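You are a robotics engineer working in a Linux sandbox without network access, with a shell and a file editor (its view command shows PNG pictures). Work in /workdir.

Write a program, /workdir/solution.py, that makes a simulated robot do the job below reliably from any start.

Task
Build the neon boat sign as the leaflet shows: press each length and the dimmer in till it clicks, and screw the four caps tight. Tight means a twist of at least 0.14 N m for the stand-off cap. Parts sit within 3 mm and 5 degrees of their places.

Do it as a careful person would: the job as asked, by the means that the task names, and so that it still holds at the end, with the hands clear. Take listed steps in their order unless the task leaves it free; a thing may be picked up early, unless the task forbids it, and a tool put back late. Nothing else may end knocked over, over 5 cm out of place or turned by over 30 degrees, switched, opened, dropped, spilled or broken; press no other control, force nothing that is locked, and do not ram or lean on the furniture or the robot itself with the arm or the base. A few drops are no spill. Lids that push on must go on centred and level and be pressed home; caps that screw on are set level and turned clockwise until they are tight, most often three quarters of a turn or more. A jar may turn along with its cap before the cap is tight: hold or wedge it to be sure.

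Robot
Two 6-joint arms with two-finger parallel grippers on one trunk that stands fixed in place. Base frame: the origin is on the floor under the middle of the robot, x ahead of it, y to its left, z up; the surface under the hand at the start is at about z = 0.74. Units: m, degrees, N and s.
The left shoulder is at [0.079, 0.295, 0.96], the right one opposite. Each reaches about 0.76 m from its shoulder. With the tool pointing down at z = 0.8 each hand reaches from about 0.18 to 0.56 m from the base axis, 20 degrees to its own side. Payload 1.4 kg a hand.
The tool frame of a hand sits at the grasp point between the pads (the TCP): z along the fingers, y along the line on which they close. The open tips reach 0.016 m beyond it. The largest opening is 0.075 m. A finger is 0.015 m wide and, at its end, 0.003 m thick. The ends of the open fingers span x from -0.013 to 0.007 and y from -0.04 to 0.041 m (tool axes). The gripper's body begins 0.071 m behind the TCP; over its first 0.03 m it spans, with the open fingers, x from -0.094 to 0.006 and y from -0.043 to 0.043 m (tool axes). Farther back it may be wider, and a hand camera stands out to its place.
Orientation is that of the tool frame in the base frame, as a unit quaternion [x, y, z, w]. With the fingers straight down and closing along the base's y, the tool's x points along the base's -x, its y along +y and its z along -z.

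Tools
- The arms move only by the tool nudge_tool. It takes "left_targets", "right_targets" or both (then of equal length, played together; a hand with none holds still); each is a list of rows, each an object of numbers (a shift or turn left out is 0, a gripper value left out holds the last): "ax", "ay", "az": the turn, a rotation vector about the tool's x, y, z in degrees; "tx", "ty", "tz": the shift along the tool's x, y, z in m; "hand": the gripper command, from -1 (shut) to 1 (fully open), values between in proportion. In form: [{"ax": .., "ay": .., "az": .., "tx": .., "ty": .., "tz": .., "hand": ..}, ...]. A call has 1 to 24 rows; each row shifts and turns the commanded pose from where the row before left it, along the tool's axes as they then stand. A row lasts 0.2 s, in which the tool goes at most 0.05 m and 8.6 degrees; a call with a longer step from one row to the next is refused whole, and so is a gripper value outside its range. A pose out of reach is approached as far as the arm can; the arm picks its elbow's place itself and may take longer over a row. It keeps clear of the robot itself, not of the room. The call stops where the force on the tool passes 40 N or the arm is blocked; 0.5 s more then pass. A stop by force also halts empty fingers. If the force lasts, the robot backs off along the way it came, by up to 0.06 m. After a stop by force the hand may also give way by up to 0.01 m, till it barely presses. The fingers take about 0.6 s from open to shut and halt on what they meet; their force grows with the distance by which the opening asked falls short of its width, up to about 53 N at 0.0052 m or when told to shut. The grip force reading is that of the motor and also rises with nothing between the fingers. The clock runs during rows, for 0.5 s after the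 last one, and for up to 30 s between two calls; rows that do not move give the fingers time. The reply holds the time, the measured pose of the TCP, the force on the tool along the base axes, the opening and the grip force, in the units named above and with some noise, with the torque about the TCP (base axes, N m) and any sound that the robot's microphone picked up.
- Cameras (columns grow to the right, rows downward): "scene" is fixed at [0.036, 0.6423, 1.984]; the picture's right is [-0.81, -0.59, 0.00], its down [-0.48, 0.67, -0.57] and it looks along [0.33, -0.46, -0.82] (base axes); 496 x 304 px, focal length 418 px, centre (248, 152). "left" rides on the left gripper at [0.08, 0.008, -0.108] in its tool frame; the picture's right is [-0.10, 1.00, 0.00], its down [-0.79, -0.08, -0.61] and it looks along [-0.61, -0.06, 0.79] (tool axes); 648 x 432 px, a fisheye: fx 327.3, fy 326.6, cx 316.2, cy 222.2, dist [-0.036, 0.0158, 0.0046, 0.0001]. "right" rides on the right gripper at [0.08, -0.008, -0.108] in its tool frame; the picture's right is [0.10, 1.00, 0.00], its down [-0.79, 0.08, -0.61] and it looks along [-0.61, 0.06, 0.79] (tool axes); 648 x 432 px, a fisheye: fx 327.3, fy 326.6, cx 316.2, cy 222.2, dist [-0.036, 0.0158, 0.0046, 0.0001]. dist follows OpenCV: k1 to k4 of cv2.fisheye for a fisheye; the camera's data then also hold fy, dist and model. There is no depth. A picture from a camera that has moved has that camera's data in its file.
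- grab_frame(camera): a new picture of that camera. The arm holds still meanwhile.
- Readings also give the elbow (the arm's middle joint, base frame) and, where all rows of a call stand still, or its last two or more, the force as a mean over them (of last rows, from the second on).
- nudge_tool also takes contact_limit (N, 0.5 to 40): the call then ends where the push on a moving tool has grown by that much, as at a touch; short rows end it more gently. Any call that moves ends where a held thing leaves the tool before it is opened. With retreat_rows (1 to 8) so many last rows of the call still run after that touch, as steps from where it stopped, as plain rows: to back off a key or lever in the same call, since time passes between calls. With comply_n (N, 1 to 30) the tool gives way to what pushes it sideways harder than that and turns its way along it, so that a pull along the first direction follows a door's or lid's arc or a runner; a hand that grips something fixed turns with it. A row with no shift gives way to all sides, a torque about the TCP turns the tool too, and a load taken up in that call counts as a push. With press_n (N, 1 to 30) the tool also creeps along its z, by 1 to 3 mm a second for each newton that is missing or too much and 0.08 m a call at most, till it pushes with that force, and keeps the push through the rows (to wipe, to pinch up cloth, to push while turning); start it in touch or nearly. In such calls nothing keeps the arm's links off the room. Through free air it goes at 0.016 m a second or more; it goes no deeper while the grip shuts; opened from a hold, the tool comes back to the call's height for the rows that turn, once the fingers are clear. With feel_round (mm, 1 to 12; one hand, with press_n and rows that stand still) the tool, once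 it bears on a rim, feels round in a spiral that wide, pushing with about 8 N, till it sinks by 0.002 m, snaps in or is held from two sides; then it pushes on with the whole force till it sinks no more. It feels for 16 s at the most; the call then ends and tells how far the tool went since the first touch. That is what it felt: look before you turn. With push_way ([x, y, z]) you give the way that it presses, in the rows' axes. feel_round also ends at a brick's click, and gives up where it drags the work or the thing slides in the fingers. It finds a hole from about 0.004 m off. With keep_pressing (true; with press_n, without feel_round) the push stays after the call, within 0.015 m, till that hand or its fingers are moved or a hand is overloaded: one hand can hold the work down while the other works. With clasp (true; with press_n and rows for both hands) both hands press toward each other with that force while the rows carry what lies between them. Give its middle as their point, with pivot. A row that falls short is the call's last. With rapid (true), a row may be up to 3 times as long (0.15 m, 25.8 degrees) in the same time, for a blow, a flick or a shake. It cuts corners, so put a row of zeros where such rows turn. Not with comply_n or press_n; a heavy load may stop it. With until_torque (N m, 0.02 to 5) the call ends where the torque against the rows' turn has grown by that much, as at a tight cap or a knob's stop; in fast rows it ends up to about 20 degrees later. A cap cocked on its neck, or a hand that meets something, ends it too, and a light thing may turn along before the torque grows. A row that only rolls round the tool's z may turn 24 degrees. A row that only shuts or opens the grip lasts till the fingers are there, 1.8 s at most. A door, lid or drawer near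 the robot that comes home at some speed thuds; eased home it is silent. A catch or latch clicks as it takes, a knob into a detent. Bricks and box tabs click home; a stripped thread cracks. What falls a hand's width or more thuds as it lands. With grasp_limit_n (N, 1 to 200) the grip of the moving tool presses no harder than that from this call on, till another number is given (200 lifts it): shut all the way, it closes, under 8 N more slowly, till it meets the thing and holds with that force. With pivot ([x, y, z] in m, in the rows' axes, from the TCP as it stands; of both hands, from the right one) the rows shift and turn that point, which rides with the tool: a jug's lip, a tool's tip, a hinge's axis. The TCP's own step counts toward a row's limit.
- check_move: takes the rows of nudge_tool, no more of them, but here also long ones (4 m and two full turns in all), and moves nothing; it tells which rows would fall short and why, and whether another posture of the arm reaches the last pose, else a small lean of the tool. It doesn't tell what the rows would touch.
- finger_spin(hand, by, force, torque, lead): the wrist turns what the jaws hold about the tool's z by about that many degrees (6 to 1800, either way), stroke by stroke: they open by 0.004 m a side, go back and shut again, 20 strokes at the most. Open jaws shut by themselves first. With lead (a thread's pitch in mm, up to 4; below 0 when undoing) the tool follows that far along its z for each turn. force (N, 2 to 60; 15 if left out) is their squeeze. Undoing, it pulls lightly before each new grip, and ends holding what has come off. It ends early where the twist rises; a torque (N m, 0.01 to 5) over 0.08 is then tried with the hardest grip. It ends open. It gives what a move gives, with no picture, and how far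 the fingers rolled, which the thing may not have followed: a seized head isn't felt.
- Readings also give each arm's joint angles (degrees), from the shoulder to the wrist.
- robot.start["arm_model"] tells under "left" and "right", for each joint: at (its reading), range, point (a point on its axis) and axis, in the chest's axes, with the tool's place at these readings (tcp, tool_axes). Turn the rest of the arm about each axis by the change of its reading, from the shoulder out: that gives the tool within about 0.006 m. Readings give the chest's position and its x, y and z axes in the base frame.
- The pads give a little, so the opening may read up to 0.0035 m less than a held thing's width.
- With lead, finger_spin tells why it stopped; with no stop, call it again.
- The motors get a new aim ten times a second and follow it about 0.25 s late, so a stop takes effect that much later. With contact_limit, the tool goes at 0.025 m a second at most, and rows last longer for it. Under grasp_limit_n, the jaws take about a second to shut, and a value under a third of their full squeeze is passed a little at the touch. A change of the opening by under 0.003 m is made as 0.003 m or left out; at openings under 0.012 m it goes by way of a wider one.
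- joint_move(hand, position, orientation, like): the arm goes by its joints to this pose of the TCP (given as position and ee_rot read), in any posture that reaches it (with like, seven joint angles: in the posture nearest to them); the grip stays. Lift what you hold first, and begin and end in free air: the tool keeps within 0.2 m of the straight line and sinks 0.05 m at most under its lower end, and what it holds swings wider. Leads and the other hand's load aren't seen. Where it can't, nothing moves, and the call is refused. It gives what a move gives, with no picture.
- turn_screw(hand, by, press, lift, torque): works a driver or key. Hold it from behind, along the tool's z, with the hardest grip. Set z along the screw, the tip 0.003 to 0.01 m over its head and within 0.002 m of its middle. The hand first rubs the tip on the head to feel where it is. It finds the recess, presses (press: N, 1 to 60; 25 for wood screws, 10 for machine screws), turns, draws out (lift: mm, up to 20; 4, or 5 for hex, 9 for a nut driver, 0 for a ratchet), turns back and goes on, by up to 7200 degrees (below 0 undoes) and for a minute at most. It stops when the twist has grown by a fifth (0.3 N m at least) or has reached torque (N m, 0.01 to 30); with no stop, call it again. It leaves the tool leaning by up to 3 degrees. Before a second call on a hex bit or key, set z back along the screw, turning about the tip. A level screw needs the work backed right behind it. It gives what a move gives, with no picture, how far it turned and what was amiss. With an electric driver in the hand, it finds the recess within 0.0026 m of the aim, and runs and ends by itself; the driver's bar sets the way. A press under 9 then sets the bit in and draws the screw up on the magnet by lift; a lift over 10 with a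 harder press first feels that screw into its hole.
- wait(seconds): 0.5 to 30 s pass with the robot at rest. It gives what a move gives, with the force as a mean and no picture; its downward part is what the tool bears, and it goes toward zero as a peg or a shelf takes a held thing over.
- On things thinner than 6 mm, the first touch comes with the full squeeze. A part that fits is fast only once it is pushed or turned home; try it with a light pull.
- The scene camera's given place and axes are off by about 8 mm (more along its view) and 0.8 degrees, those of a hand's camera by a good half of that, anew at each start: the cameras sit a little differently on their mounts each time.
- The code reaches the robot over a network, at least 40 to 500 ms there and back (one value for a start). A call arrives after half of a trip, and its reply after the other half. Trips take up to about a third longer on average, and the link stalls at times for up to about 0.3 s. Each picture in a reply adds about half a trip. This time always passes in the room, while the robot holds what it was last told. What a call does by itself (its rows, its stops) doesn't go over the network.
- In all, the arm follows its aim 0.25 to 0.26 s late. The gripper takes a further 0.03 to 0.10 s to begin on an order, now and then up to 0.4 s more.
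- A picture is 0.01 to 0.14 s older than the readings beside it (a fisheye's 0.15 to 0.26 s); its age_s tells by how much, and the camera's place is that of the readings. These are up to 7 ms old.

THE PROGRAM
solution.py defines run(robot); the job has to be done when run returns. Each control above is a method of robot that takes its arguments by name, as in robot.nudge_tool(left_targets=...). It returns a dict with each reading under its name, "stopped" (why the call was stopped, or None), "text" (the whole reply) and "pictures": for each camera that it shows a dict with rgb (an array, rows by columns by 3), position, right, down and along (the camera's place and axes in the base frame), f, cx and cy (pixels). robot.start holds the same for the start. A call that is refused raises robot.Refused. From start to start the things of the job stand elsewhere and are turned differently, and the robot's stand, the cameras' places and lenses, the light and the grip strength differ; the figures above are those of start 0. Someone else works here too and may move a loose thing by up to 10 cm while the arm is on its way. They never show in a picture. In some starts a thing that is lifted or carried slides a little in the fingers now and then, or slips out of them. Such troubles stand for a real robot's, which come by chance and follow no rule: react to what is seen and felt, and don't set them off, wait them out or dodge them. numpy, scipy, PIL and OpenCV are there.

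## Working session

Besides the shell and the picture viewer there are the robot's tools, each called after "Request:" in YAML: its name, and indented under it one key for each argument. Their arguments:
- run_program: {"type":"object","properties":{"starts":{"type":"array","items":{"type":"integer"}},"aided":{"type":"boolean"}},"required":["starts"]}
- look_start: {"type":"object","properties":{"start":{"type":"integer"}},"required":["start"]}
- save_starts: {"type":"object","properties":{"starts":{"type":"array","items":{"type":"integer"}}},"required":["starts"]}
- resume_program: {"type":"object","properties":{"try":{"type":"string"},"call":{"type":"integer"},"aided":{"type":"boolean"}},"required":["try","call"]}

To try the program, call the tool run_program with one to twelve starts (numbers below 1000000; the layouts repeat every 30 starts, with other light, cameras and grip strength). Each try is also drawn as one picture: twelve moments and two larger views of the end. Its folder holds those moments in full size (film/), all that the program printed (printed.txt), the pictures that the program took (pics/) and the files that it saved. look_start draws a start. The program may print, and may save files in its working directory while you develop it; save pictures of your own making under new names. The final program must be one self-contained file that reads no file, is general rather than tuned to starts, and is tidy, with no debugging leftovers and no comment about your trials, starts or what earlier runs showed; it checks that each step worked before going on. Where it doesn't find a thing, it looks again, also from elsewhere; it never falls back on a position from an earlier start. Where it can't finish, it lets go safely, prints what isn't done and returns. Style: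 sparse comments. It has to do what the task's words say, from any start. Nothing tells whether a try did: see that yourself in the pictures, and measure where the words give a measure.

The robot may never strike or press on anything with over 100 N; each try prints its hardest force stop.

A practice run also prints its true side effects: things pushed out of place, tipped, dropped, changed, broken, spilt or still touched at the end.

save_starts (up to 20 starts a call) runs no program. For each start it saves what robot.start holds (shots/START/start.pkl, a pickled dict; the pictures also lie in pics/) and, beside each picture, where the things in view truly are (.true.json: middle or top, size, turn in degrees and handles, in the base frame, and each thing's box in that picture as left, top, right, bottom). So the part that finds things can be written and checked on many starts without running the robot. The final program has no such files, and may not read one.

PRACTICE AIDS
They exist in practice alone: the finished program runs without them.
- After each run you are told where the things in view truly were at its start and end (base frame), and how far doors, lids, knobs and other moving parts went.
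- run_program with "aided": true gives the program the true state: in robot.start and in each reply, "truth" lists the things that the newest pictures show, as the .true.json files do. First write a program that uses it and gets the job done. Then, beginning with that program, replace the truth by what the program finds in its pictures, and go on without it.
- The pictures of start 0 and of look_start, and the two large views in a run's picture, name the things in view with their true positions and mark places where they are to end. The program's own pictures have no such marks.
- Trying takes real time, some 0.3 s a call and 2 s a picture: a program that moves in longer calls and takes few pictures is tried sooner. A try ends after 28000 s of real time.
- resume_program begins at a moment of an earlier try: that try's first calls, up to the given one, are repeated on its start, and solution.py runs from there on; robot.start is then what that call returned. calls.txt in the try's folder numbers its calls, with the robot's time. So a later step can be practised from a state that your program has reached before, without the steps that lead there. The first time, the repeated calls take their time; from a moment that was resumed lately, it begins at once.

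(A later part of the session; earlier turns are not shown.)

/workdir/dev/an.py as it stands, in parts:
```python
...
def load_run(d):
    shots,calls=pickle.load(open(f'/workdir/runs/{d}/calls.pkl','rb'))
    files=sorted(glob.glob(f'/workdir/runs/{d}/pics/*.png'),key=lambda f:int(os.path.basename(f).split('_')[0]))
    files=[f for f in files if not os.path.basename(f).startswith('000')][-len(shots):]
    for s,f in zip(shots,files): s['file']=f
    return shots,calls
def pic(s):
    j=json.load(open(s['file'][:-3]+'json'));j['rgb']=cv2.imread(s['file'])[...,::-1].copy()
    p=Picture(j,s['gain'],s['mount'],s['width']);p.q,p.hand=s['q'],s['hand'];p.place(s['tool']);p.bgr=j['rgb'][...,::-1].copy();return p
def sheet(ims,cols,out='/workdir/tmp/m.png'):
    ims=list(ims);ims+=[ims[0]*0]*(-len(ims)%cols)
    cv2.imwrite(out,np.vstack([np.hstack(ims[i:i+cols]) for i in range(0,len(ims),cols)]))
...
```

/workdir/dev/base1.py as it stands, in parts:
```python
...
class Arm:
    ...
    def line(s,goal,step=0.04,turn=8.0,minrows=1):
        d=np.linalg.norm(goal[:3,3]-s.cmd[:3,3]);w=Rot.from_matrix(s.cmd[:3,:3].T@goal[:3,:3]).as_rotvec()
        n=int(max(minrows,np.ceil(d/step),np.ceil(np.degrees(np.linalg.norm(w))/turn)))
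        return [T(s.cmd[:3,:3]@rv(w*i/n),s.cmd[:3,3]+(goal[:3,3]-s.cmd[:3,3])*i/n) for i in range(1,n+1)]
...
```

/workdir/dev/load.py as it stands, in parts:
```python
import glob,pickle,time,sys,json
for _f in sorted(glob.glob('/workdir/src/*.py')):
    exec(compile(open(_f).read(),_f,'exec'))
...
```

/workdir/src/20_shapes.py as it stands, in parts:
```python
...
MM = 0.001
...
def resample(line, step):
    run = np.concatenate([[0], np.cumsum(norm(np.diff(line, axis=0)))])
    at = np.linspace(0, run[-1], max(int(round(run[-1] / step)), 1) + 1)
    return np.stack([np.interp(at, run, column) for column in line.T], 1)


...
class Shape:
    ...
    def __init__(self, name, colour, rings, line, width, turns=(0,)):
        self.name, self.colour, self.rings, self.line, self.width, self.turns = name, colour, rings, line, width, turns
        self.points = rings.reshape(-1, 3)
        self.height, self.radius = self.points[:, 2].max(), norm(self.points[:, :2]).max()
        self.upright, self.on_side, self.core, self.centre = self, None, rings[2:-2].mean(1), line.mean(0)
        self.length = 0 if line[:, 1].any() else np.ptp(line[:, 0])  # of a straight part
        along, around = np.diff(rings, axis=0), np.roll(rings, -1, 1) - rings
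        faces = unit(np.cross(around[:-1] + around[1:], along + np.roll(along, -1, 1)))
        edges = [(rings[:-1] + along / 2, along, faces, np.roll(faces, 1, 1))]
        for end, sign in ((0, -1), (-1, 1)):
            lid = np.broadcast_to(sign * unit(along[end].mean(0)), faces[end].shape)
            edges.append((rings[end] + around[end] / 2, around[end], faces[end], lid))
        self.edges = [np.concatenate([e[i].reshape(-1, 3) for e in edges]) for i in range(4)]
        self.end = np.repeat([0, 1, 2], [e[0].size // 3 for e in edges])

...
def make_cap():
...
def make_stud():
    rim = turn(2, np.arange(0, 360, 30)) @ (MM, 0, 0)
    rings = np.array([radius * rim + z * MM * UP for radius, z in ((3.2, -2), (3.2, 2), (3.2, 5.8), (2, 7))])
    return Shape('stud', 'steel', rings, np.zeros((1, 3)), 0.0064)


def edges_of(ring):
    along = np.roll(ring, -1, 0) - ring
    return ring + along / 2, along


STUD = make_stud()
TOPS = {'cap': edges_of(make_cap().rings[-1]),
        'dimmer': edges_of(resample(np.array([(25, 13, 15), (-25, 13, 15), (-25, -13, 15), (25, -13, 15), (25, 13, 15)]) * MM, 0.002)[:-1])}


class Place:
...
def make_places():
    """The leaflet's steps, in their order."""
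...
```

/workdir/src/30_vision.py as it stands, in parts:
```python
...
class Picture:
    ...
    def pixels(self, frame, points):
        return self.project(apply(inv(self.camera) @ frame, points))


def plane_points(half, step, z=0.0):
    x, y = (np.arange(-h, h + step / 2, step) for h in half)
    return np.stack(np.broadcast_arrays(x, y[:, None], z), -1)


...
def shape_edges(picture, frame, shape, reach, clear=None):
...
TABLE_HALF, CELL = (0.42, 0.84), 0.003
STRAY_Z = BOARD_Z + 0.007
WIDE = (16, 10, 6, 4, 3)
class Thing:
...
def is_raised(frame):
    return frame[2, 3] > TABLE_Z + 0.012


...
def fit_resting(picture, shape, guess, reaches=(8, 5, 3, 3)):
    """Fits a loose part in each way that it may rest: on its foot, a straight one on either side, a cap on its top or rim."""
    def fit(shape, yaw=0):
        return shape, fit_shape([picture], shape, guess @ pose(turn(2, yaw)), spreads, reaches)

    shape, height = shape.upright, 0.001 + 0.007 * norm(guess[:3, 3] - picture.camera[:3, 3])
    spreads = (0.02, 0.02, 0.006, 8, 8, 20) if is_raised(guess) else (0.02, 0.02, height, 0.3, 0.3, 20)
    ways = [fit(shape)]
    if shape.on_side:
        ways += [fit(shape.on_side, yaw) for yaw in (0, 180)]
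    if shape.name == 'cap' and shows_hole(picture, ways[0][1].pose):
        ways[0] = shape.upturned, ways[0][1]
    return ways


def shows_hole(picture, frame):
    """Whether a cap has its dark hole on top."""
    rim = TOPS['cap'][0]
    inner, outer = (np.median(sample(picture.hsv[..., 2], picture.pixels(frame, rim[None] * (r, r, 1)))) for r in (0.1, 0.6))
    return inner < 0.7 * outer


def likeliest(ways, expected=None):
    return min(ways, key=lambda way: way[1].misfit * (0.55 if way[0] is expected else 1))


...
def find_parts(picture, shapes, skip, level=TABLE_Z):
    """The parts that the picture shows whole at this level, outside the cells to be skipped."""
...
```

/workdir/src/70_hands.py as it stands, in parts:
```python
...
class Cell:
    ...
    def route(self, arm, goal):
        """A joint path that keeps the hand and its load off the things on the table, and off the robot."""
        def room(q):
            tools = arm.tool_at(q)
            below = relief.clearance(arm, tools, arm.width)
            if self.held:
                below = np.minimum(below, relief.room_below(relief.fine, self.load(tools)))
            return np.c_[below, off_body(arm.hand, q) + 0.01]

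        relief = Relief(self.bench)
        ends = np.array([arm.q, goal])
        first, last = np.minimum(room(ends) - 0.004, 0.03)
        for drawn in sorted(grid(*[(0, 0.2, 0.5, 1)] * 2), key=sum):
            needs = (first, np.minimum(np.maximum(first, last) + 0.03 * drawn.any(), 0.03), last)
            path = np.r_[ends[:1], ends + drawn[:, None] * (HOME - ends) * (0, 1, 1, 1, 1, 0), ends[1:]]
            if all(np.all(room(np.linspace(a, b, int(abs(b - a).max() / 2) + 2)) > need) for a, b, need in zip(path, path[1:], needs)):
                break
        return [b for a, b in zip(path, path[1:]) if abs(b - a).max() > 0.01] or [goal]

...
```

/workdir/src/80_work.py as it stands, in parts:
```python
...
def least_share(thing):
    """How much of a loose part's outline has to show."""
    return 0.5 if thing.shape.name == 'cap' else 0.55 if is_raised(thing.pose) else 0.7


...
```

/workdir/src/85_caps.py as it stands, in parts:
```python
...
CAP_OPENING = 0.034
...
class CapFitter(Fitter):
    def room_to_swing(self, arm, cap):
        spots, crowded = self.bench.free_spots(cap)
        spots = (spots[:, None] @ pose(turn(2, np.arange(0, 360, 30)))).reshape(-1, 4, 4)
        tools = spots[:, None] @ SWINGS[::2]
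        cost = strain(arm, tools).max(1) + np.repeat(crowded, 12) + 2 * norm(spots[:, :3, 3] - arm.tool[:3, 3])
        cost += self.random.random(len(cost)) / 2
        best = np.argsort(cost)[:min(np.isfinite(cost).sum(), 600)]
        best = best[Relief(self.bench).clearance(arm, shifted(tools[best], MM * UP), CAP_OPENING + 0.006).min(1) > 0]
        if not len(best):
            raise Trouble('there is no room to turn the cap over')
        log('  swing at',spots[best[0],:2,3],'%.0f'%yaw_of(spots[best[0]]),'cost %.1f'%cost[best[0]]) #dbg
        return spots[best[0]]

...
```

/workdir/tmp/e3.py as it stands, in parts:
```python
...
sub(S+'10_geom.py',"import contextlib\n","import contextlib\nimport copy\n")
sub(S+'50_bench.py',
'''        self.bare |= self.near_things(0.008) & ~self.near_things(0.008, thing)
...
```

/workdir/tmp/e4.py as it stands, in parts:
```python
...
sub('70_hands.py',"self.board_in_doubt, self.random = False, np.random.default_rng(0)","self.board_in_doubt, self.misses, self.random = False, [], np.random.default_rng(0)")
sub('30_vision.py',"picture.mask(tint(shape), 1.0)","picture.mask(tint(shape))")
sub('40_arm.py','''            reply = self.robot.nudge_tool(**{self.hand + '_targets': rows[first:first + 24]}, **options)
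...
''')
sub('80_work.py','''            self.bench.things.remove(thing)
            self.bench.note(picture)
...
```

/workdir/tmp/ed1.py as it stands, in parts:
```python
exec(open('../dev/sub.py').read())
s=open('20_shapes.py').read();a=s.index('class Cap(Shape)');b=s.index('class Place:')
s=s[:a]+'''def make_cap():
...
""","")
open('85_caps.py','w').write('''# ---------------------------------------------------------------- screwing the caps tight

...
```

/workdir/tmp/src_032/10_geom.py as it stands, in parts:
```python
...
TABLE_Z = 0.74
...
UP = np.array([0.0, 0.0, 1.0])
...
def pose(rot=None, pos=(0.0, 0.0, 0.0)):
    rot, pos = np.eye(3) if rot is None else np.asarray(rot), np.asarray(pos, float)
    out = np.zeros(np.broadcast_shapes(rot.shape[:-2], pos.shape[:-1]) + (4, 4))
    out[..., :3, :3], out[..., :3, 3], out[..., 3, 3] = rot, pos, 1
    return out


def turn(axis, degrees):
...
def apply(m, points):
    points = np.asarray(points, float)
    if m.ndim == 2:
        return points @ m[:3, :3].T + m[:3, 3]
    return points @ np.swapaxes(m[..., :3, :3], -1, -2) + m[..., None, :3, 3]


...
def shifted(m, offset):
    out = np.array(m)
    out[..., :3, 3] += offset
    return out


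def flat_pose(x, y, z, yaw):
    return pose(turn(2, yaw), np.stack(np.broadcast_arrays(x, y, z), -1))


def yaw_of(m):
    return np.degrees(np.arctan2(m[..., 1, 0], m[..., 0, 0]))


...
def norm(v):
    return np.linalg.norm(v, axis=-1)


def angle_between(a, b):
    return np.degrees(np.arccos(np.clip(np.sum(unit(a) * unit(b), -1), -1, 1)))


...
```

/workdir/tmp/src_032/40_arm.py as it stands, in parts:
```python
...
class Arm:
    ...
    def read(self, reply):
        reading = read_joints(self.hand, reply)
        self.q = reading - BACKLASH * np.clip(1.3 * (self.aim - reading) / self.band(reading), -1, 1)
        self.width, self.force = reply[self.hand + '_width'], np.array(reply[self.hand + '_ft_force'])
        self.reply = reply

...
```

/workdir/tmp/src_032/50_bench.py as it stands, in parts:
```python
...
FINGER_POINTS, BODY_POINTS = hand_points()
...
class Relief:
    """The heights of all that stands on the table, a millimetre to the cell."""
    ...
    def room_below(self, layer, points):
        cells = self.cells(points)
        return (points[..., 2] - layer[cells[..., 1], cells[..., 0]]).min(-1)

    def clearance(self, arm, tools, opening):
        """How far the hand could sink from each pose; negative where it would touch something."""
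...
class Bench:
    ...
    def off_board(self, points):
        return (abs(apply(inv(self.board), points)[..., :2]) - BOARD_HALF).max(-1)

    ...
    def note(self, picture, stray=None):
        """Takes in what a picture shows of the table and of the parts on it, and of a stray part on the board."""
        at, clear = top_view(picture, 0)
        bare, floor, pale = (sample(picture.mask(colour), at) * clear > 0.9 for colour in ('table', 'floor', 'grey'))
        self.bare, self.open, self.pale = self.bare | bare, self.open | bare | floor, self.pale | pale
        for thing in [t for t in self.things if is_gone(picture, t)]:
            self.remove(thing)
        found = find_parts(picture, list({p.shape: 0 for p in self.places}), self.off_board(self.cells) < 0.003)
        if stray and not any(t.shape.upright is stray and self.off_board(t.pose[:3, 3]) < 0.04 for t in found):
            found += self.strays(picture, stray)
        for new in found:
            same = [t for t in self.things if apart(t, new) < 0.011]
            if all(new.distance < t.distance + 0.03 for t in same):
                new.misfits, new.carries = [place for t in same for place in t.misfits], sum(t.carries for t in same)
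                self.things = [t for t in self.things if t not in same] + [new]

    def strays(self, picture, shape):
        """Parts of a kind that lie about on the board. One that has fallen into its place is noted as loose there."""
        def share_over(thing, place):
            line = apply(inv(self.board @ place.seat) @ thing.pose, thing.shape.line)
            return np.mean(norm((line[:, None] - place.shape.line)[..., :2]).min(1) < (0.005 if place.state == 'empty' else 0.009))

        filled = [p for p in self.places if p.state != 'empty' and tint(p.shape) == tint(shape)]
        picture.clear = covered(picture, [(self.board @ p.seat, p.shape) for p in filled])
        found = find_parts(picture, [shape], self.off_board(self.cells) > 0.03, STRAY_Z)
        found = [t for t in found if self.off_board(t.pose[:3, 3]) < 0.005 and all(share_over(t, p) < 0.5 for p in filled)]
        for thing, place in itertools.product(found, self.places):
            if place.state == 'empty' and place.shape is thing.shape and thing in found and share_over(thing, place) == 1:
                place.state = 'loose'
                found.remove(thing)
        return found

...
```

View /workdir/tmp/m.png

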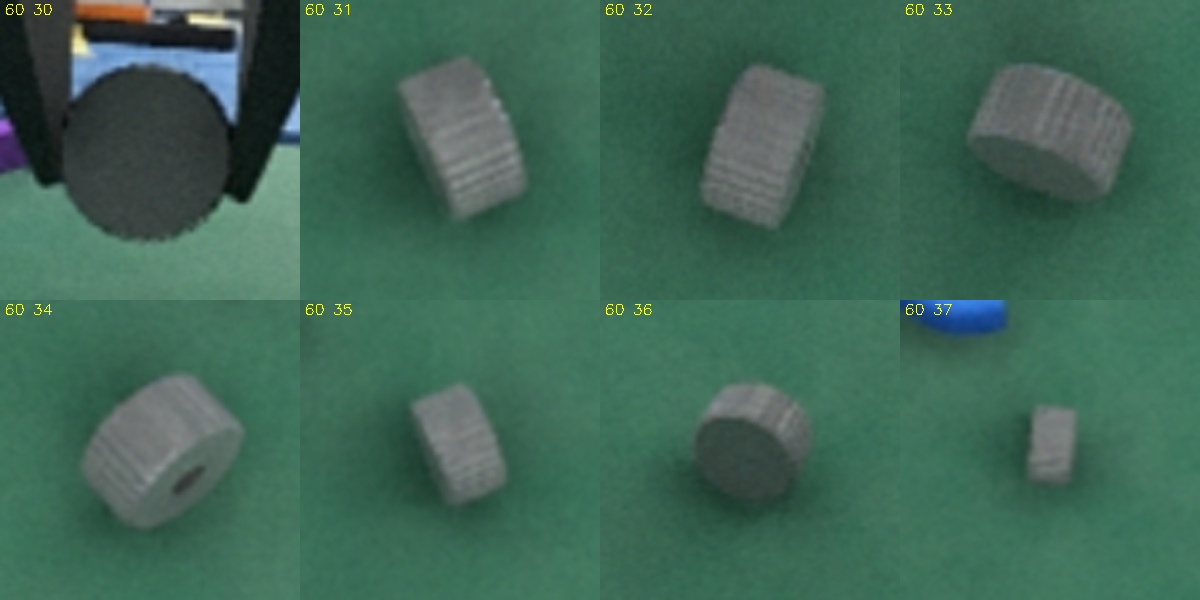

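```bash
cd /workdir; cp -r src tmp/src_033; cat > tmp/e1.py <<'E'
from dev.sub import sub
S='/workdir/src/'
sub(S+'20_shapes.py', """STUD = make_stud()
TOPS = {'cap': edges_of(make_cap().rings[-1]),
""", """STUD = make_stud()
TREAD = turn(0, np.linspace(78, -78, 16)) @ (0.006, 0, 0.012) + 0.012 * UP
TOPS = {'cap': edges_of(make_cap().rings[-1]),
        'standing cap': edges_of(resample(np.r_[TREAD, TREAD * (-1, -1, 1), TREAD[:1]], 0.002)[:-1]),
""")
sub(S+'30_vision.py', """    shape, height = shape.upright, 0.001 + 0.007 * norm(guess[:3, 3] - picture.camera[:3, 3])
    spreads = (0.02, 0.02, 0.006, 8, 8, 20) if is_raised(guess) else (0.02, 0.02, height, 0.3, 0.3, 20)
    ways = [fit(shape)]
    if shape.on_side:
        ways += [fit(shape.on_side, yaw) for yaw in (0, 180)]
    if shape.name == 'cap' and shows_hole(picture, ways[0][1].pose):
        ways[0] = shape.upturned, ways[0][1]
    return ways
""", """    upright, height = shape.upright, 0.001 + 0.007 * norm(guess[:3, 3] - picture.camera[:3, 3])
    spreads = (0.02, 0.02, 0.006, 8, 8, 20) if is_raised(guess) else (0.02, 0.02, height, 0.3, 0.3, 20)
    ways = [fit(upright)]
    if upright.on_side:
        ways += [fit(upright.on_side, yaw) for yaw in (0, 180)]
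    if upright.name == 'cap' and shows_hole(picture, ways[0][1].pose):
        ways[0] = upright.upturned, ways[0][1]
    if shape.name == 'standing cap':
        ways.append(likeliest([fit(shape, yaw) for yaw in range(-90, 90, 30)]))
    return ways
""")
sub(S+'85_caps.py', """        best = best[Relief(self.bench).clearance(arm, shifted(tools[best], MM * UP), CAP_OPENING + 0.006).min(1) > 0]
""", """        relief = Relief(self.bench)
        best = best[relief.clearance(arm, shifted(tools[best], MM * UP), CAP_OPENING + 0.006).min(1) > 0]
        shadows = apply(tools[best, -1], BODY_POINTS) * (1, 1, 0) + TABLE_Z * UP
        best = best[relief.room_below(relief.coarse, shadows) > -0.005]  # leaning back, the hand all but lies on the table
""")
E
python3 tmp/e1.py 2>&1 || PYTHONPATH=/workdir python3 tmp/e1.py
cat > tmp/q2.py <<'E'
exec(open('/workdir/dev/an.py').read())
shots,_=load_run('033_start60');cap=make_places()[-1].shape;ims=[]
for n in range(31,38):
    p=pic(shots[n]);g=flat_pose(.345,-.458,TABLE_Z,0)
    ways=fit_resting(p,cap.on_rim,g,WIDE);s,f=ways[-1]
    _,_,off,_,found,_,_=shape_edges(p,f.pose,s,3)
    print(n,[(w.name,round(x.misfit,2),round(x.share,2)) for w,x in ways],f.pose[:3,3]*1000,round(yaw_of(f.pose)),'good %.2f'%(found&(abs(off)<1.5)).mean(), 'slant %.0f'%angle_between(p.camera[:3,3]-g[:3,3],UP))
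    print('   ',[(t.shape.name,t.pose[:2,3]*1000,round(yaw_of(t.pose))) for t in find_parts(p,[cap,cap.on_rim],np.zeros(plane_points(TABLE_HALF,CELL).shape[:2],bool))])
    u,v=p.pixels(f.pose,np.array([[0,0,.012]]))[0];im=cv2.resize(cv2.getRectSubPix(p.bgr,(75,75),(float(u),float(v))),(300,300),interpolation=cv2.INTER_CUBIC)
    for a in p.pixels(f.pose,TOPS[s.name][0]): cv2.circle(im,tuple(int(c) for c in (a-(u,v))*4+150),1,(255,0,255),-1)
    ims.append(im)
sheet(ims,4)
E
python3 tmp/q2.py
```

```text
31 [('cap', np.float64(3.09), 0.23), ('standing cap', np.float64(0.56), 0.84)] [ 344.61 -459.66  741.57] 91 good 0.76 slant 19
    [('standing cap', array([ 344.7 , -459.66]), 91), ('cap', array([ 578.27, -274.84]), 0)]
32 [('cap', np.float64(3.13), 0.21), ('standing cap', np.float64(1.04), 0.73)] [ 344.38 -461.28  742.57] -89 good 0.51 slant 19
    []
33 [('cap', np.float64(2.48), 0.33), ('standing cap', np.float64(1.33), 0.69)] [ 345.2  -459.15  741.19] -90 good 0.69 slant 19
    [('cap', array([ 498.35, -427.37]), 0)]
34 [('cap', np.float64(2.7), 0.27), ('standing cap', np.float64(1.66), 0.56)] [ 344.71 -461.93  742.  ] -89 good 0.53 slant 26
    []
35 [('cap', np.float64(2.65), 0.33), ('standing cap', np.float64(0.28), 0.96)] [ 343.78 -459.27  741.5 ] -90 good 0.89 slant 19
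    [('standing cap', array([ 343.82, -459.29]), -90), ('cap', array([ 576.28, -274.46]), 0)]
36 [('cap', np.float64(1.96), 0.56), ('standing cap', np.float64(0.76), 0.84)] [ 344.07 -456.79  740.83] 90 good 0.78 slant 49
    [('standing cap', array([ 344.25, -456.89]), -89), ('cap', array([ 498.48, -426.7 ]), 0)]
37 [('cap', np.float64(2.38), 0.4), ('standing cap', np.float64(0.37), 0.93)] [ 344.78 -459.    740.79] -89 good 0.91 slant 26
    [('standing cap', array([ 344.74, -459.01]), -89), ('cap', array([ 500.73, -426.56]), 0)]
```

View /workdir/tmp/m.png

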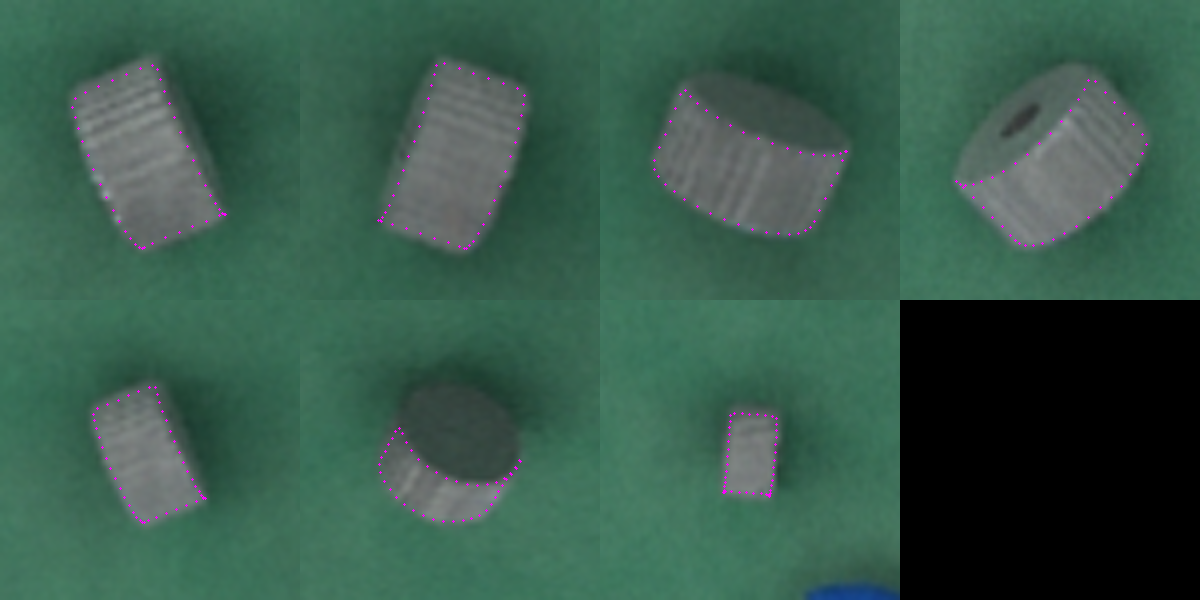

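```bash
cd /workdir; cat > tmp/e2.py <<'E'
from dev.sub import sub
S='/workdir/src/'
sub(S+'20_shapes.py', """        self.upright, self.on_side, self.core, self.centre = self, None, rings[2:-2].mean(1), line.mean(0)
""", """        self.upright, self.on_side, self.on_rim = self, None, None
        self.core, self.centre = rings[2:-2].mean(1), line.mean(0)
""")
sub(S+'50_bench.py', """        found = find_parts(picture, list({p.shape: 0 for p in self.places}), self.off_board(self.cells) < 0.003)
""", """        kinds = list({p.shape: 0 for p in self.places}) + ([stray.on_rim] if stray and stray.on_rim else [])
        found = find_parts(picture, kinds, self.off_board(self.cells) < 0.003)
""")
sub(S+'50_bench.py', """        found = find_parts(picture, [shape], self.off_board(self.cells) > 0.03, STRAY_Z)
""", """        found = find_parts(picture, [*filter(None, (shape, shape.on_rim))], self.off_board(self.cells) > 0.03, STRAY_Z)
""")
sub(S+'80_work.py', """    return 0.5 if thing.shape.name == 'cap' else""", """    return 0.5 if thing.shape.upright.name == 'cap' else""")
E
PYTHONPATH=/workdir python3 tmp/e2.py
for f in runs/0{2[0-9],3[0-3]}_start*/log.txt; do awk -v f=$f '/^MOVE/{m=$2" "$3" "$4" "$5" "$6" "$7; n=0; last=""} /^  (hold|board|close|grip miss|put miss|off|hover)/{last=$1; if($1=="hold")n++} /^TROUBLE.*(left the tool|slipped)/{split(f,a,"/"); print a[2], m, "| holds", n, "last", last, "|", substr($0,9,40)}' $f; done; echo; for r in 02{0..9} 03{0..3}; do echo -n "$r:$(cat runs/${r}_start*/log.txt 2>/dev/null | grep -c '^MOVE') "; done
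```

```text
032_start32 cap right cost 0.1 seat None | holds 0 last grip | stopped in row 5 (right hand): the held 
032_start36 gull right cost 3.2 seat None | holds 1 last hold | stopped in row 1 (right hand): the held 
032_start51 cap left cost 0.3 seat None | holds 0 last grip | stopped in row 5 (left hand): the held t
032_start51 cap left cost 1.1 seat None | holds 0 last grip | stopped in row 5 (left hand): the held t
032_start51 cap left cost 1.6 seat None | holds 0 last grip | stopped in row 5 (left hand): the held t
033_start62 cap right cost 2.5 flip None | holds 1 last hold | stopped in row 6 (right hand): the held 

020:170 021:0 022:81 023:1 024:1 025:1 026:389 027:0 028:0 029:153 030:117 031:133 032:391 033:54 
```

```bash
cd /workdir; grep -hE "left the tool|slipped" runs/0{1[0-9],2[0-9],3[0-3]}_start*/log.txt | grep TROUBLE | wc -l; grep -lE "left the tool|slipped" runs/*/log.txt; for s in runs/032_start*; do echo "$s $(grep -c TROUBLE $s/log.txt) $(grep END $s/log.txt) SLID $(grep -c SLID $s/log.txt)"; grep TROUBLE $s/log.txt | cut -c9-70 | sort | uniq -c | sort -rn | head -5; done
```

```text
10
runs/010_start0/log.txt
runs/015_start4/log.txt
runs/016_start0/log.txt
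runs/016_start4/log.txt
runs/017_start2/log.txt
runs/018_start0/log.txt
runs/020_start10/log.txt
runs/029_start17/log.txt
runs/032_start32/log.txt
runs/032_start36/log.txt
runs/032_start51/log.txt
runs/033_start62/log.txt
runs/032_start32 5 END 1780.0 1039 SLID 1
      2 the pennant rests on another side than expected 
      1 the wave has moved 
      1 the wave does not lie where it was seen 
      1 stopped in row 5 (right hand): the held thing left the tool; t
runs/032_start33 2 END 1873.4 1053 SLID 0
      2 the mainsail does not click 
runs/032_start36 2 END 1956.5 1076 SLID 2
      1 stopped in row 1 (right hand): the held thing left the tool; t
      1 something is in the way of the cap 
runs/032_start40 3 END 2679.8 1174 SLID 1
      1 the pennant rests on another side than expected 
      1 the long gleam has moved 
      1 the deck line rests on another side than expected 
runs/032_start42 3 END 2067.6 1105 SLID 1
      1 the hull has moved 
      1 the hull does not lie where it was seen 
      1 the horizon rests on another side than expected 
runs/032_start48 9 END 1753.8 1034 SLID 0
      2 the long gleam has moved 
      2 the long gleam does not lie where it was seen 
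      1 the jib does not lie where it was seen 
      1 the horizon rests on another side than expected 
      1 the fingers do not get round the horizon 
runs/032_start51 17     log('key',round(robot.start['left_position'][0],4));spy=Spy(robot);_run(spy);log('END',spy.time,spy.count) SLID 0
      9 the cap does not go onto its stud 
      3 stopped in row 5 (left hand): the held thing left the tool; th
      2 the mainsail does not click 
      1 the long gleam rests on another side than expected 
      1 the fingers do not get round the cap 
runs/032_start53 5 END 2344.9 1091 SLID 2
      2 the short gleam rests on another side than expected 
      1 the mainsail does not click 
      1 the deck line has moved 
      1 the deck line does not lie where it was seen 
runs/032_start54 12 END 2023.6 1182 SLID 3
      8 the fingers have missed the cap 
      1 the pennant does not lie where it was seen 
      1 the mast does not lie in its place 
      1 the long gleam does not lie where it was seen 
      1 the cap has moved 
runs/032_start55 1 END 2255.9 1114 SLID 4
      1 the wave does not go into its place 
runs/032_start57 2 END 2072.4 1176 SLID 3
      1 the long gleam does not go into its place 
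      1 the deck line does not lie where it was seen 
runs/032_start59 6 END 2767.9 1366 SLID 0
      2 the horizon rests on another side than expected 
      2 the fingers do not get round the cap 
      1 the pennant rests on another side than expected 
      1 the cap does not go onto its stud 
```

```bash
cd /workdir; grep -B12 -A8 "left the tool" runs/032_start36/log.txt | cut -c1-200 | head -50; echo; grep -B6 -A3 "TROUBLE stopped" runs/032_start51/log.txt | cut -c1-200; echo; grep -B5 -A5 "TROUBLE stopped" runs/032_start32/log.txt | cut -c1-200
```

```text
    push 23 cost 0.6 slant [ 0.05 -0.05] F [ 3.3 -2.5  6.7] lead [0.07 7.85 4.51 7.7  5.62 0.34] moved [ 0.2  -0.04 -3.79] w 11.2 ['snap']
  PRESSED short gleam True short 1.1
  end 777.2
checkpoint c480 call 480 t 777.2
MOVE gull right cost 3.2 seat None from [ 0.53 -0.36  0.74] to [0.11 0.07] hold [-8.75 -2.35 22.7 ] tilt 12 t 777.2 call 480
  overlook slant 34 tilt 0 back 0.09 cost 0.0
  ways [4.8]
  spot 138 gull 43 1.00 sd 1.1 [ 0.32  0.01 -0.32 -0.   -0.02  0.16]
  close 42 0.98 [ 1.09  0.58  0.29 -0.   -0.06  0.11] open 0.033 z -0.0
  grip miss [-1.2   0.2  -0.84 -1.18  0.98  0.1 ]
  hold 140 w 9.1 3 0.13 0.78 doubt 312 92 [-0.07 -1.35 -0.83 -0.29  0.51 -2.34]
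  SLID [ 7.08 -1.    0.15  5.45 -6.68  6.43]
  #491 nudge_tool: stopped in row 1 (right hand): the held thing left the tool; the commanded pose is now the measured one
TROUBLE stopped in row 1 (right hand): the held thing left the tool; the commanded pose is now the measured one 
MOVE gull right cost 3.1 seat None from [ 0.29 -0.52  0.74] to [0.11 0.07] hold [ 8.75 -2.35 22.7 ] tilt 12 t 797.3 call 491
  overlook slant 34 tilt 0 back 0.09 cost 0.0
  ways [2.3]
  spot 141 gull 44 1.00 sd 0.9 [-0.41 -0.27  1.25  0.01  0.02 -0.69]
  close 43 1.00 [-0.74 -0.2   0.07  0.01  0.07  0.02] open 0.033 z 1.3
  grip miss [ 1.59 -0.98 -0.67  0.24 -0.64 -0.16]
  hold 143 w 10.7 24 1.00 1.00 doubt 5 2 [-0.65 -0.2  -0.02  0.26  0.3  -0.11]
  hold 144 w 10.7 24 1.00 1.00 doubt 7 3 [-0.72 -0.23 -0.    0.11  0.57 -0.02]

  ADRIFT [ 1.66  1.38  0.95 -1.51 -0.27  2.88]
  ways [5.0]
  spot 223 cap 48 1.00 sd 1.5 [-0.13  1.41 -0.03  0.02 -0.02 -0.  ]
  close 34 0.71 [-0.09  0.28  0.16 -0.07 -0.05 -0.  ] open 0.045 z 0.1
  grip miss [-0.22  0.7  -0.68 -0.5   1.04  0.76]
  #887 nudge_tool: stopped in row 5 (left hand): the held thing left the tool; the commanded pose is now the measured one
TROUBLE stopped in row 5 (left hand): the held thing left the tool; the commanded pose is now the measured one 
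MOVE cap right cost 3.5 seat None from [ 0.29 -0.33  0.74] to [-0.16 -0.12] hold [-0.69  6.53 18.51] tilt 41 t 1545.7 call 887
  overlook slant 41 tilt 22 back 0.09 cost 1.6
  UNSETTLED [-0.07 -0.13  0.44 -0.27 -0.09 -1.77]
--
  overlook slant 25 tilt 8 back 0.09 cost 0.4
  ways [35.0]
  spot 450 cap 40 0.83 sd 1.1 [ 0.95 -0.4   0.78  0.02  0.    0.  ]
  close 33 0.69 [ 0.71 -0.33  0.01  0.03  0.03  0.  ] open 0.045 z 0.8
  grip miss [-0.05 -0.22 -0.05  0.78  0.45  0.45]
  #1689 nudge_tool: stopped in row 5 (left hand): the held thing left the tool; the commanded pose is now the measured one
TROUBLE stopped in row 5 (left hand): the held thing left the tool; the commanded pose is now the measured one 
  search 452 [0.51 0.39] [('cap', array([0.51, 0.39, 0.74]))] []
MOVE cap left cost 1.5 seat None from [0.51 0.39 0.74] to [-0.16  0.12] hold [-5.02 -2.24 19.19] tilt 33 t 2639.6 call 1692
  overlook slant 38 tilt 15 back 0.09 cost 0.5
--
  overlook slant 38 tilt 15 back 0.09 cost 0.6
  ways [33.8]
  spot 482 cap 41 0.85 sd 1.9 [ 1.22  0.56  0.21 -0.03 -0.02  0.  ]
  close 31 0.65 [ 0.65 -0.71 -0.74 -0.08  0.02 -0.  ] open 0.045 z -0.5
  grip miss [ 0.94 -0.25  0.58  0.89  0.1  -0.88]
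  #1793 nudge_tool: stopped in row 5 (left hand): the held thing left the tool; the commanded pose is now the measured one
TROUBLE stopped in row 5 (left hand): the held thing left the tool; the commanded pose is now the measured one 
  search 484 [0.52 0.34] [('cap', array([0.52, 0.34, 0.74]))] []
MOVE cap left cost 1.7 seat None from [0.52 0.34 0.74] to [-0.16  0.12] hold [ 0.14 -1.33 18.99] tilt 15 t 2765.4 call 1796
  overlook slant 6 tilt 0 back 0.09 cost 0.6

  ways [37.8]
  spot 193 cap 38 0.79 sd 1.0 [-2.66  0.33  0.68 -0.   -0.01 -0.  ]
  close 33 0.69 [-0.36  0.19  1.47  0.   -0.03 -0.  ] open 0.045 z 2.2
  grip miss [ 0.07  0.29  0.35 -0.12  0.03  0.3 ]
  #697 nudge_tool: stopped in row 5 (right hand): the held thing left the tool; the commanded pose is now the measured one
TROUBLE stopped in row 5 (right hand): the held thing left the tool; the commanded pose is now the measured one 
MOVE cap right cost 0.5 seat None from [ 0.51 -0.52  0.74] to [ 0.16 -0.12] hold [ 0.17  0.53 18.5 ] tilt 0 t 1078.9 call 697
  overlook slant 22 tilt 0 back 0.09 cost 1.1
  ways [13.5]
  spot 195 cap 45 0.94 sd 1.0 [ 0.58  0.13  0.13  0.02  0.02 -0.  ]
  close 41 0.85 [ 0.91  0.76  0.47 -0.02  0.01  0.  ] open 0.045 z 0.6
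```

```bash
cd /workdir; for s in runs/032_start*; do echo "$s $(grep -E '^END' $s/log.txt) pics $(ls $s/pics/*.png | wc -l) first $(stat -c %y $s/start.pkl | cut -c12-19) last $(stat -c %y $s/calls.pkl | cut -c12-19) $(ls -t $s/ck_* | tail -1 | xargs stat -c %y | cut -c12-19)"; done; ls runs/032_start40 | head -50 | tr '\n' ' '; tail -3 runs/032_start40/calls.txt; nproc; df -h /workdir | tail -1
```

```text
runs/032_start32 END 1780.0 1039 pics 253 first 07:31:26 last 09:38:12 07:38:49
runs/032_start33 END 1873.4 1053 pics 240 first 07:30:01 last 09:59:39 07:37:58
runs/032_start36 END 1956.5 1076 pics 252 first 07:31:47 last 09:53:56 07:39:30
runs/032_start40 END 2679.8 1174 pics 274 first 07:30:02 last 10:35:49 07:39:15
runs/032_start42 END 2067.6 1105 pics 255 first 07:33:31 last 10:00:08 07:40:14
runs/032_start48 END 1753.8 1034 pics 253 first 07:33:23 last 09:37:08 07:39:52
runs/032_start51  pics 517 first 07:33:29 last 11:16:35 07:40:15
runs/032_start53 END 2344.9 1091 pics 259 first 07:31:37 last 10:11:11 07:39:45
runs/032_start54 END 2023.6 1182 pics 280 first 07:31:42 last 09:59:52 07:39:16
runs/032_start55 END 2255.9 1114 pics 258 first 07:29:50 last 10:10:32 07:38:36
runs/032_start57 END 2072.4 1176 pics 286 first 07:29:52 last 10:00:53 07:38:08
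runs/032_start59 END 2767.9 1366 pics 302 first 07:33:29 last 10:47:33 07:41:02
calls.pkl calls.txt ck_c116.pkl ck_c135.pkl ck_c185.pkl ck_c211.pkl ck_c302.pkl ck_c324.pkl ck_c360.pkl ck_c397.pkl ck_c422.pkl ck_c489.pkl ck_c52.pkl ck_c548.pkl ck_c585.pkl ck_c623.pkl ck_c668.pkl ck_c758.pkl ck_c77.pkl ck_c868.pkl ck_c988.pkl film film.png log.txt pics printed.txt solution.py start.pkl 1172 2674.3 s nudge_tool
1173 2675.0 s grab_frame
1174 2679.8 s nudge_tool
2
/dev/vda        252G   12G   71G  14% /
```

```bash
cd /workdir; for s in 40 59 48; do echo == $s; grep -E "^(MOVE|TROUBLE|TOP|CAP )" runs/032_start$s/log.txt | sed -E 's/ from .* t / t /; s/ \[.*\] / /' | cut -c1-70 | awk '{printf "%s; ", $0} END{print ""}' | sed 's/MOVE //g; s/ cost//g; s/ None//g; s/ call [0-9]*//g'; done
```

```text
== 40
wave right 0.7 seat t 108.7; wave right 5.8 carry t 165.4; wave right 0.7 seat t 202.5; hull right 0.3 seat t 244.0; deck line left 0.1 roll t 292.1; TROUBLE the deck line rests on another side than expected ; deck line left 2.3 roll t 318.4; deck line left 1.0 seat t 339.9; mast right 0.5 seat t 384.2; pennant left 2.0 roll t 450.7; TROUBLE the pennant rests on another side than expected ; pennant left 4.3 carry t 476.4; pennant right 0.0 roll t 508.2; pennant right 4.9 seat t 537.1; TOP pennant right poke 0.0 1.8 tilt 33 t 613.4; jib left 0.8 seat t 632.5; mainsail left 4.9 carry t 680.5; mainsail right 0.5 seat t 712.8; horizon right 0.4 roll t 759.6; horizon right 1.0 seat t 786.3; sun right 1.2 seat t 826.4; long gleam left 4.9 carry t 888.3; TROUBLE the long gleam has moved ; long gleam left 5.5 carry t 911.9; long gleam right 0.1 roll t 955.4; long gleam right 0.5 seat t 975.6; short gleam left 0.3 roll t 1028.0; short gleam left 4.9 carry t 1051.5; short gleam right 1.6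 seat t 1081.4; gull right 5.5 carry t 1141.7; gull right 3.0 seat t 1173.0; gull right 3.6 seat t 1218.2; TOP gull right poke 0.018 1.1 tilt 24 t 1273.8; dimmer left 2.1 seat t 1294.1; cap right 0.1 seat t 1386.5; CAP right stroke 142.5 tilt 0 open 0.034 t 1424.5; cap right 0.5 seat t 1625.5; CAP right stroke 135.0 tilt 24 open 0.046 t 1661.6; cap right 0.0 seat t 1914.3; CAP left stroke 142.5 tilt 0 open 0.042 t 1953.7; cap right 8.1 carry t 2288.4; cap right 2.0 seat t 2319.9; CAP left stroke 105.0 tilt 41 open 0.038000000000000006 t 2358.7; 
== 59
wave right 1.0 seat t 102.3; wave right 0.5 seat t 179.9; hull left 0.7 seat t 218.7; deck line left 0.1 roll t 265.2; deck line left 0.2 seat t 284.3; mast left 3.1 carry t 324.2; mast left 0.1 roll t 357.5; mast left 0.5 seat t 375.2; pennant left 1.5 roll t 416.3; TROUBLE the pennant rests on another side than expected ; pennant left 2.8 roll t 445.3; pennant left 7.7 carry t 464.1; pennant left 4.5 seat t 491.3; TOP pennant left poke 0.0 2.0 tilt 33 t 533.7; jib left 4.2 carry t 557.2; jib left 0.4 seat t 586.7; mainsail left 6.1 carry t 632.0; mainsail left 1.9 seat t 661.9; horizon right 0.5 roll t 717.0; TROUBLE the horizon rests on another side than expected ; horizon right 2.6 roll t 744.4; TROUBLE the horizon rests on another side than expected ; horizon right 3.4 carry t 773.1; horizon right 0.7 roll t 807.5; horizon right 0.9 seat t 830.9; sun right 1.1 seat t 870.6; long gleam left 0.0 roll t 915.0; long gleam left 0.6 seat t 933.2; short gleam left 0.1 roll t 1006.8; short gleam left 1.7 seat t 1025.2; gull right 3.0 seat t 1080.4; gull right 3.7 seat t 1135.7; dimmer left 1.3 seat t 1181.1; TOP dimmer left poke 0.034 0.9 tilt 12 t 1236.2; cap right 0.0 seat t 1259.3; TROUBLE the cap does not go onto its stud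 ; cap right 0.1 seat t 1492.8; CAP right stroke 142.5 tilt 0 open 0.034 t 1547.2; TROUBLE the fingers do not get round the cap ; CAP right stroke 142.5 tilt 12 open 0.038000000000000006 t 1578.7 call; TROUBLE the fingers do not get round the cap ; CAP right stroke 142.5 tilt 24 open 0.038000000000000006 t 1610.7 call; cap right 0.6 seat t 1848.3; CAP right stroke 142.5 tilt 33 open 0.046 t 1902.3; cap right 4.2 carry t 2147.9; cap left 0.5 seat t 2177.7; CAP left stroke 142.5 tilt 0 open 0.038000000000000006 t 2224.6; cap right 5.1 carry t 2432.4; cap left 0.7 seat t 2470.2; CAP left stroke 135.0 tilt 41 open 0.038000000000000006 t 2515.5; 
== 48
wave right 0.9 seat t 76.5; wave right 1.2 seat t 117.1; hull left 4.9 carry t 153.1; hull left 0.3 seat t 179.9; deck line left 0.9 roll t 212.2; TROUBLE the deck line rests on another side than expected ; deck line left 3.1 roll t 231.3; deck line left 1.8 seat t 248.5; mast left 0.4 roll t 282.2; mast left 0.5 seat t 300.0; pennant left 0.2 roll t 338.3; pennant left 1.9 seat t 354.0; jib left 3.9 carry t 378.2; TROUBLE the jib does not lie where it was seen ; jib left 4.1 carry t 383.0; jib left 0.7 seat t 403.9; mainsail left 0.9 seat t 435.7; TOP mainsail left poke 0.065 1.4 tilt 12 t 479.2; horizon right 0.8 roll t 516.4; TROUBLE the horizon rests on another side than expected ; horizon right 2.1 roll t 545.5; horizon right 1.2 seat t 565.5; TROUBLE the fingers do not get round the horizon ; horizon right 1.9 seat t 578.9; sun right 0.8 seat t 613.1; long gleam left 1.0 roll t 653.8; long gleam left 1.7 seat t 671.8; TROUBLE the long gleam does not lie where it was seen ; TROUBLE the long gleam does not lie where it was seen ; long gleam left 3.2 seat t 678.9; TROUBLE the long gleam has moved ; long gleam left 5.5 seat t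 683.9; TROUBLE the long gleam has moved ; long gleam left 5.6 seat t 687.4; short gleam left 0.2 roll t 726.8; short gleam left 2.2 seat t 742.4; gull right 3.4 seat t 782.9; gull right 3.0 seat t 817.2; TOP gull right poke 0.018 0.4 tilt 12 t 853.0; dimmer left 1.6 seat t 864.7; cap right 0.5 seat t 893.7; CAP right stroke 142.5 tilt 0 open 0.046 t 924.4; cap right 0.1 seat t 1100.6; CAP right stroke 142.5 tilt 0 open 0.038000000000000006 t 1127.7; cap right 1.7 seat t 1283.7; CAP left stroke 142.5 tilt 0 open 0.042 t 1329.6; TROUBLE stopped in row 4 (left hand): the force on the tool passed its; CAP left stroke 142.5 tilt 12 open 0.042 t 1351.5; cap right 2.0 seat t 1520.6; CAP left stroke 142.5 tilt 0 open 0.038000000000000006 t 1577.9; 
```

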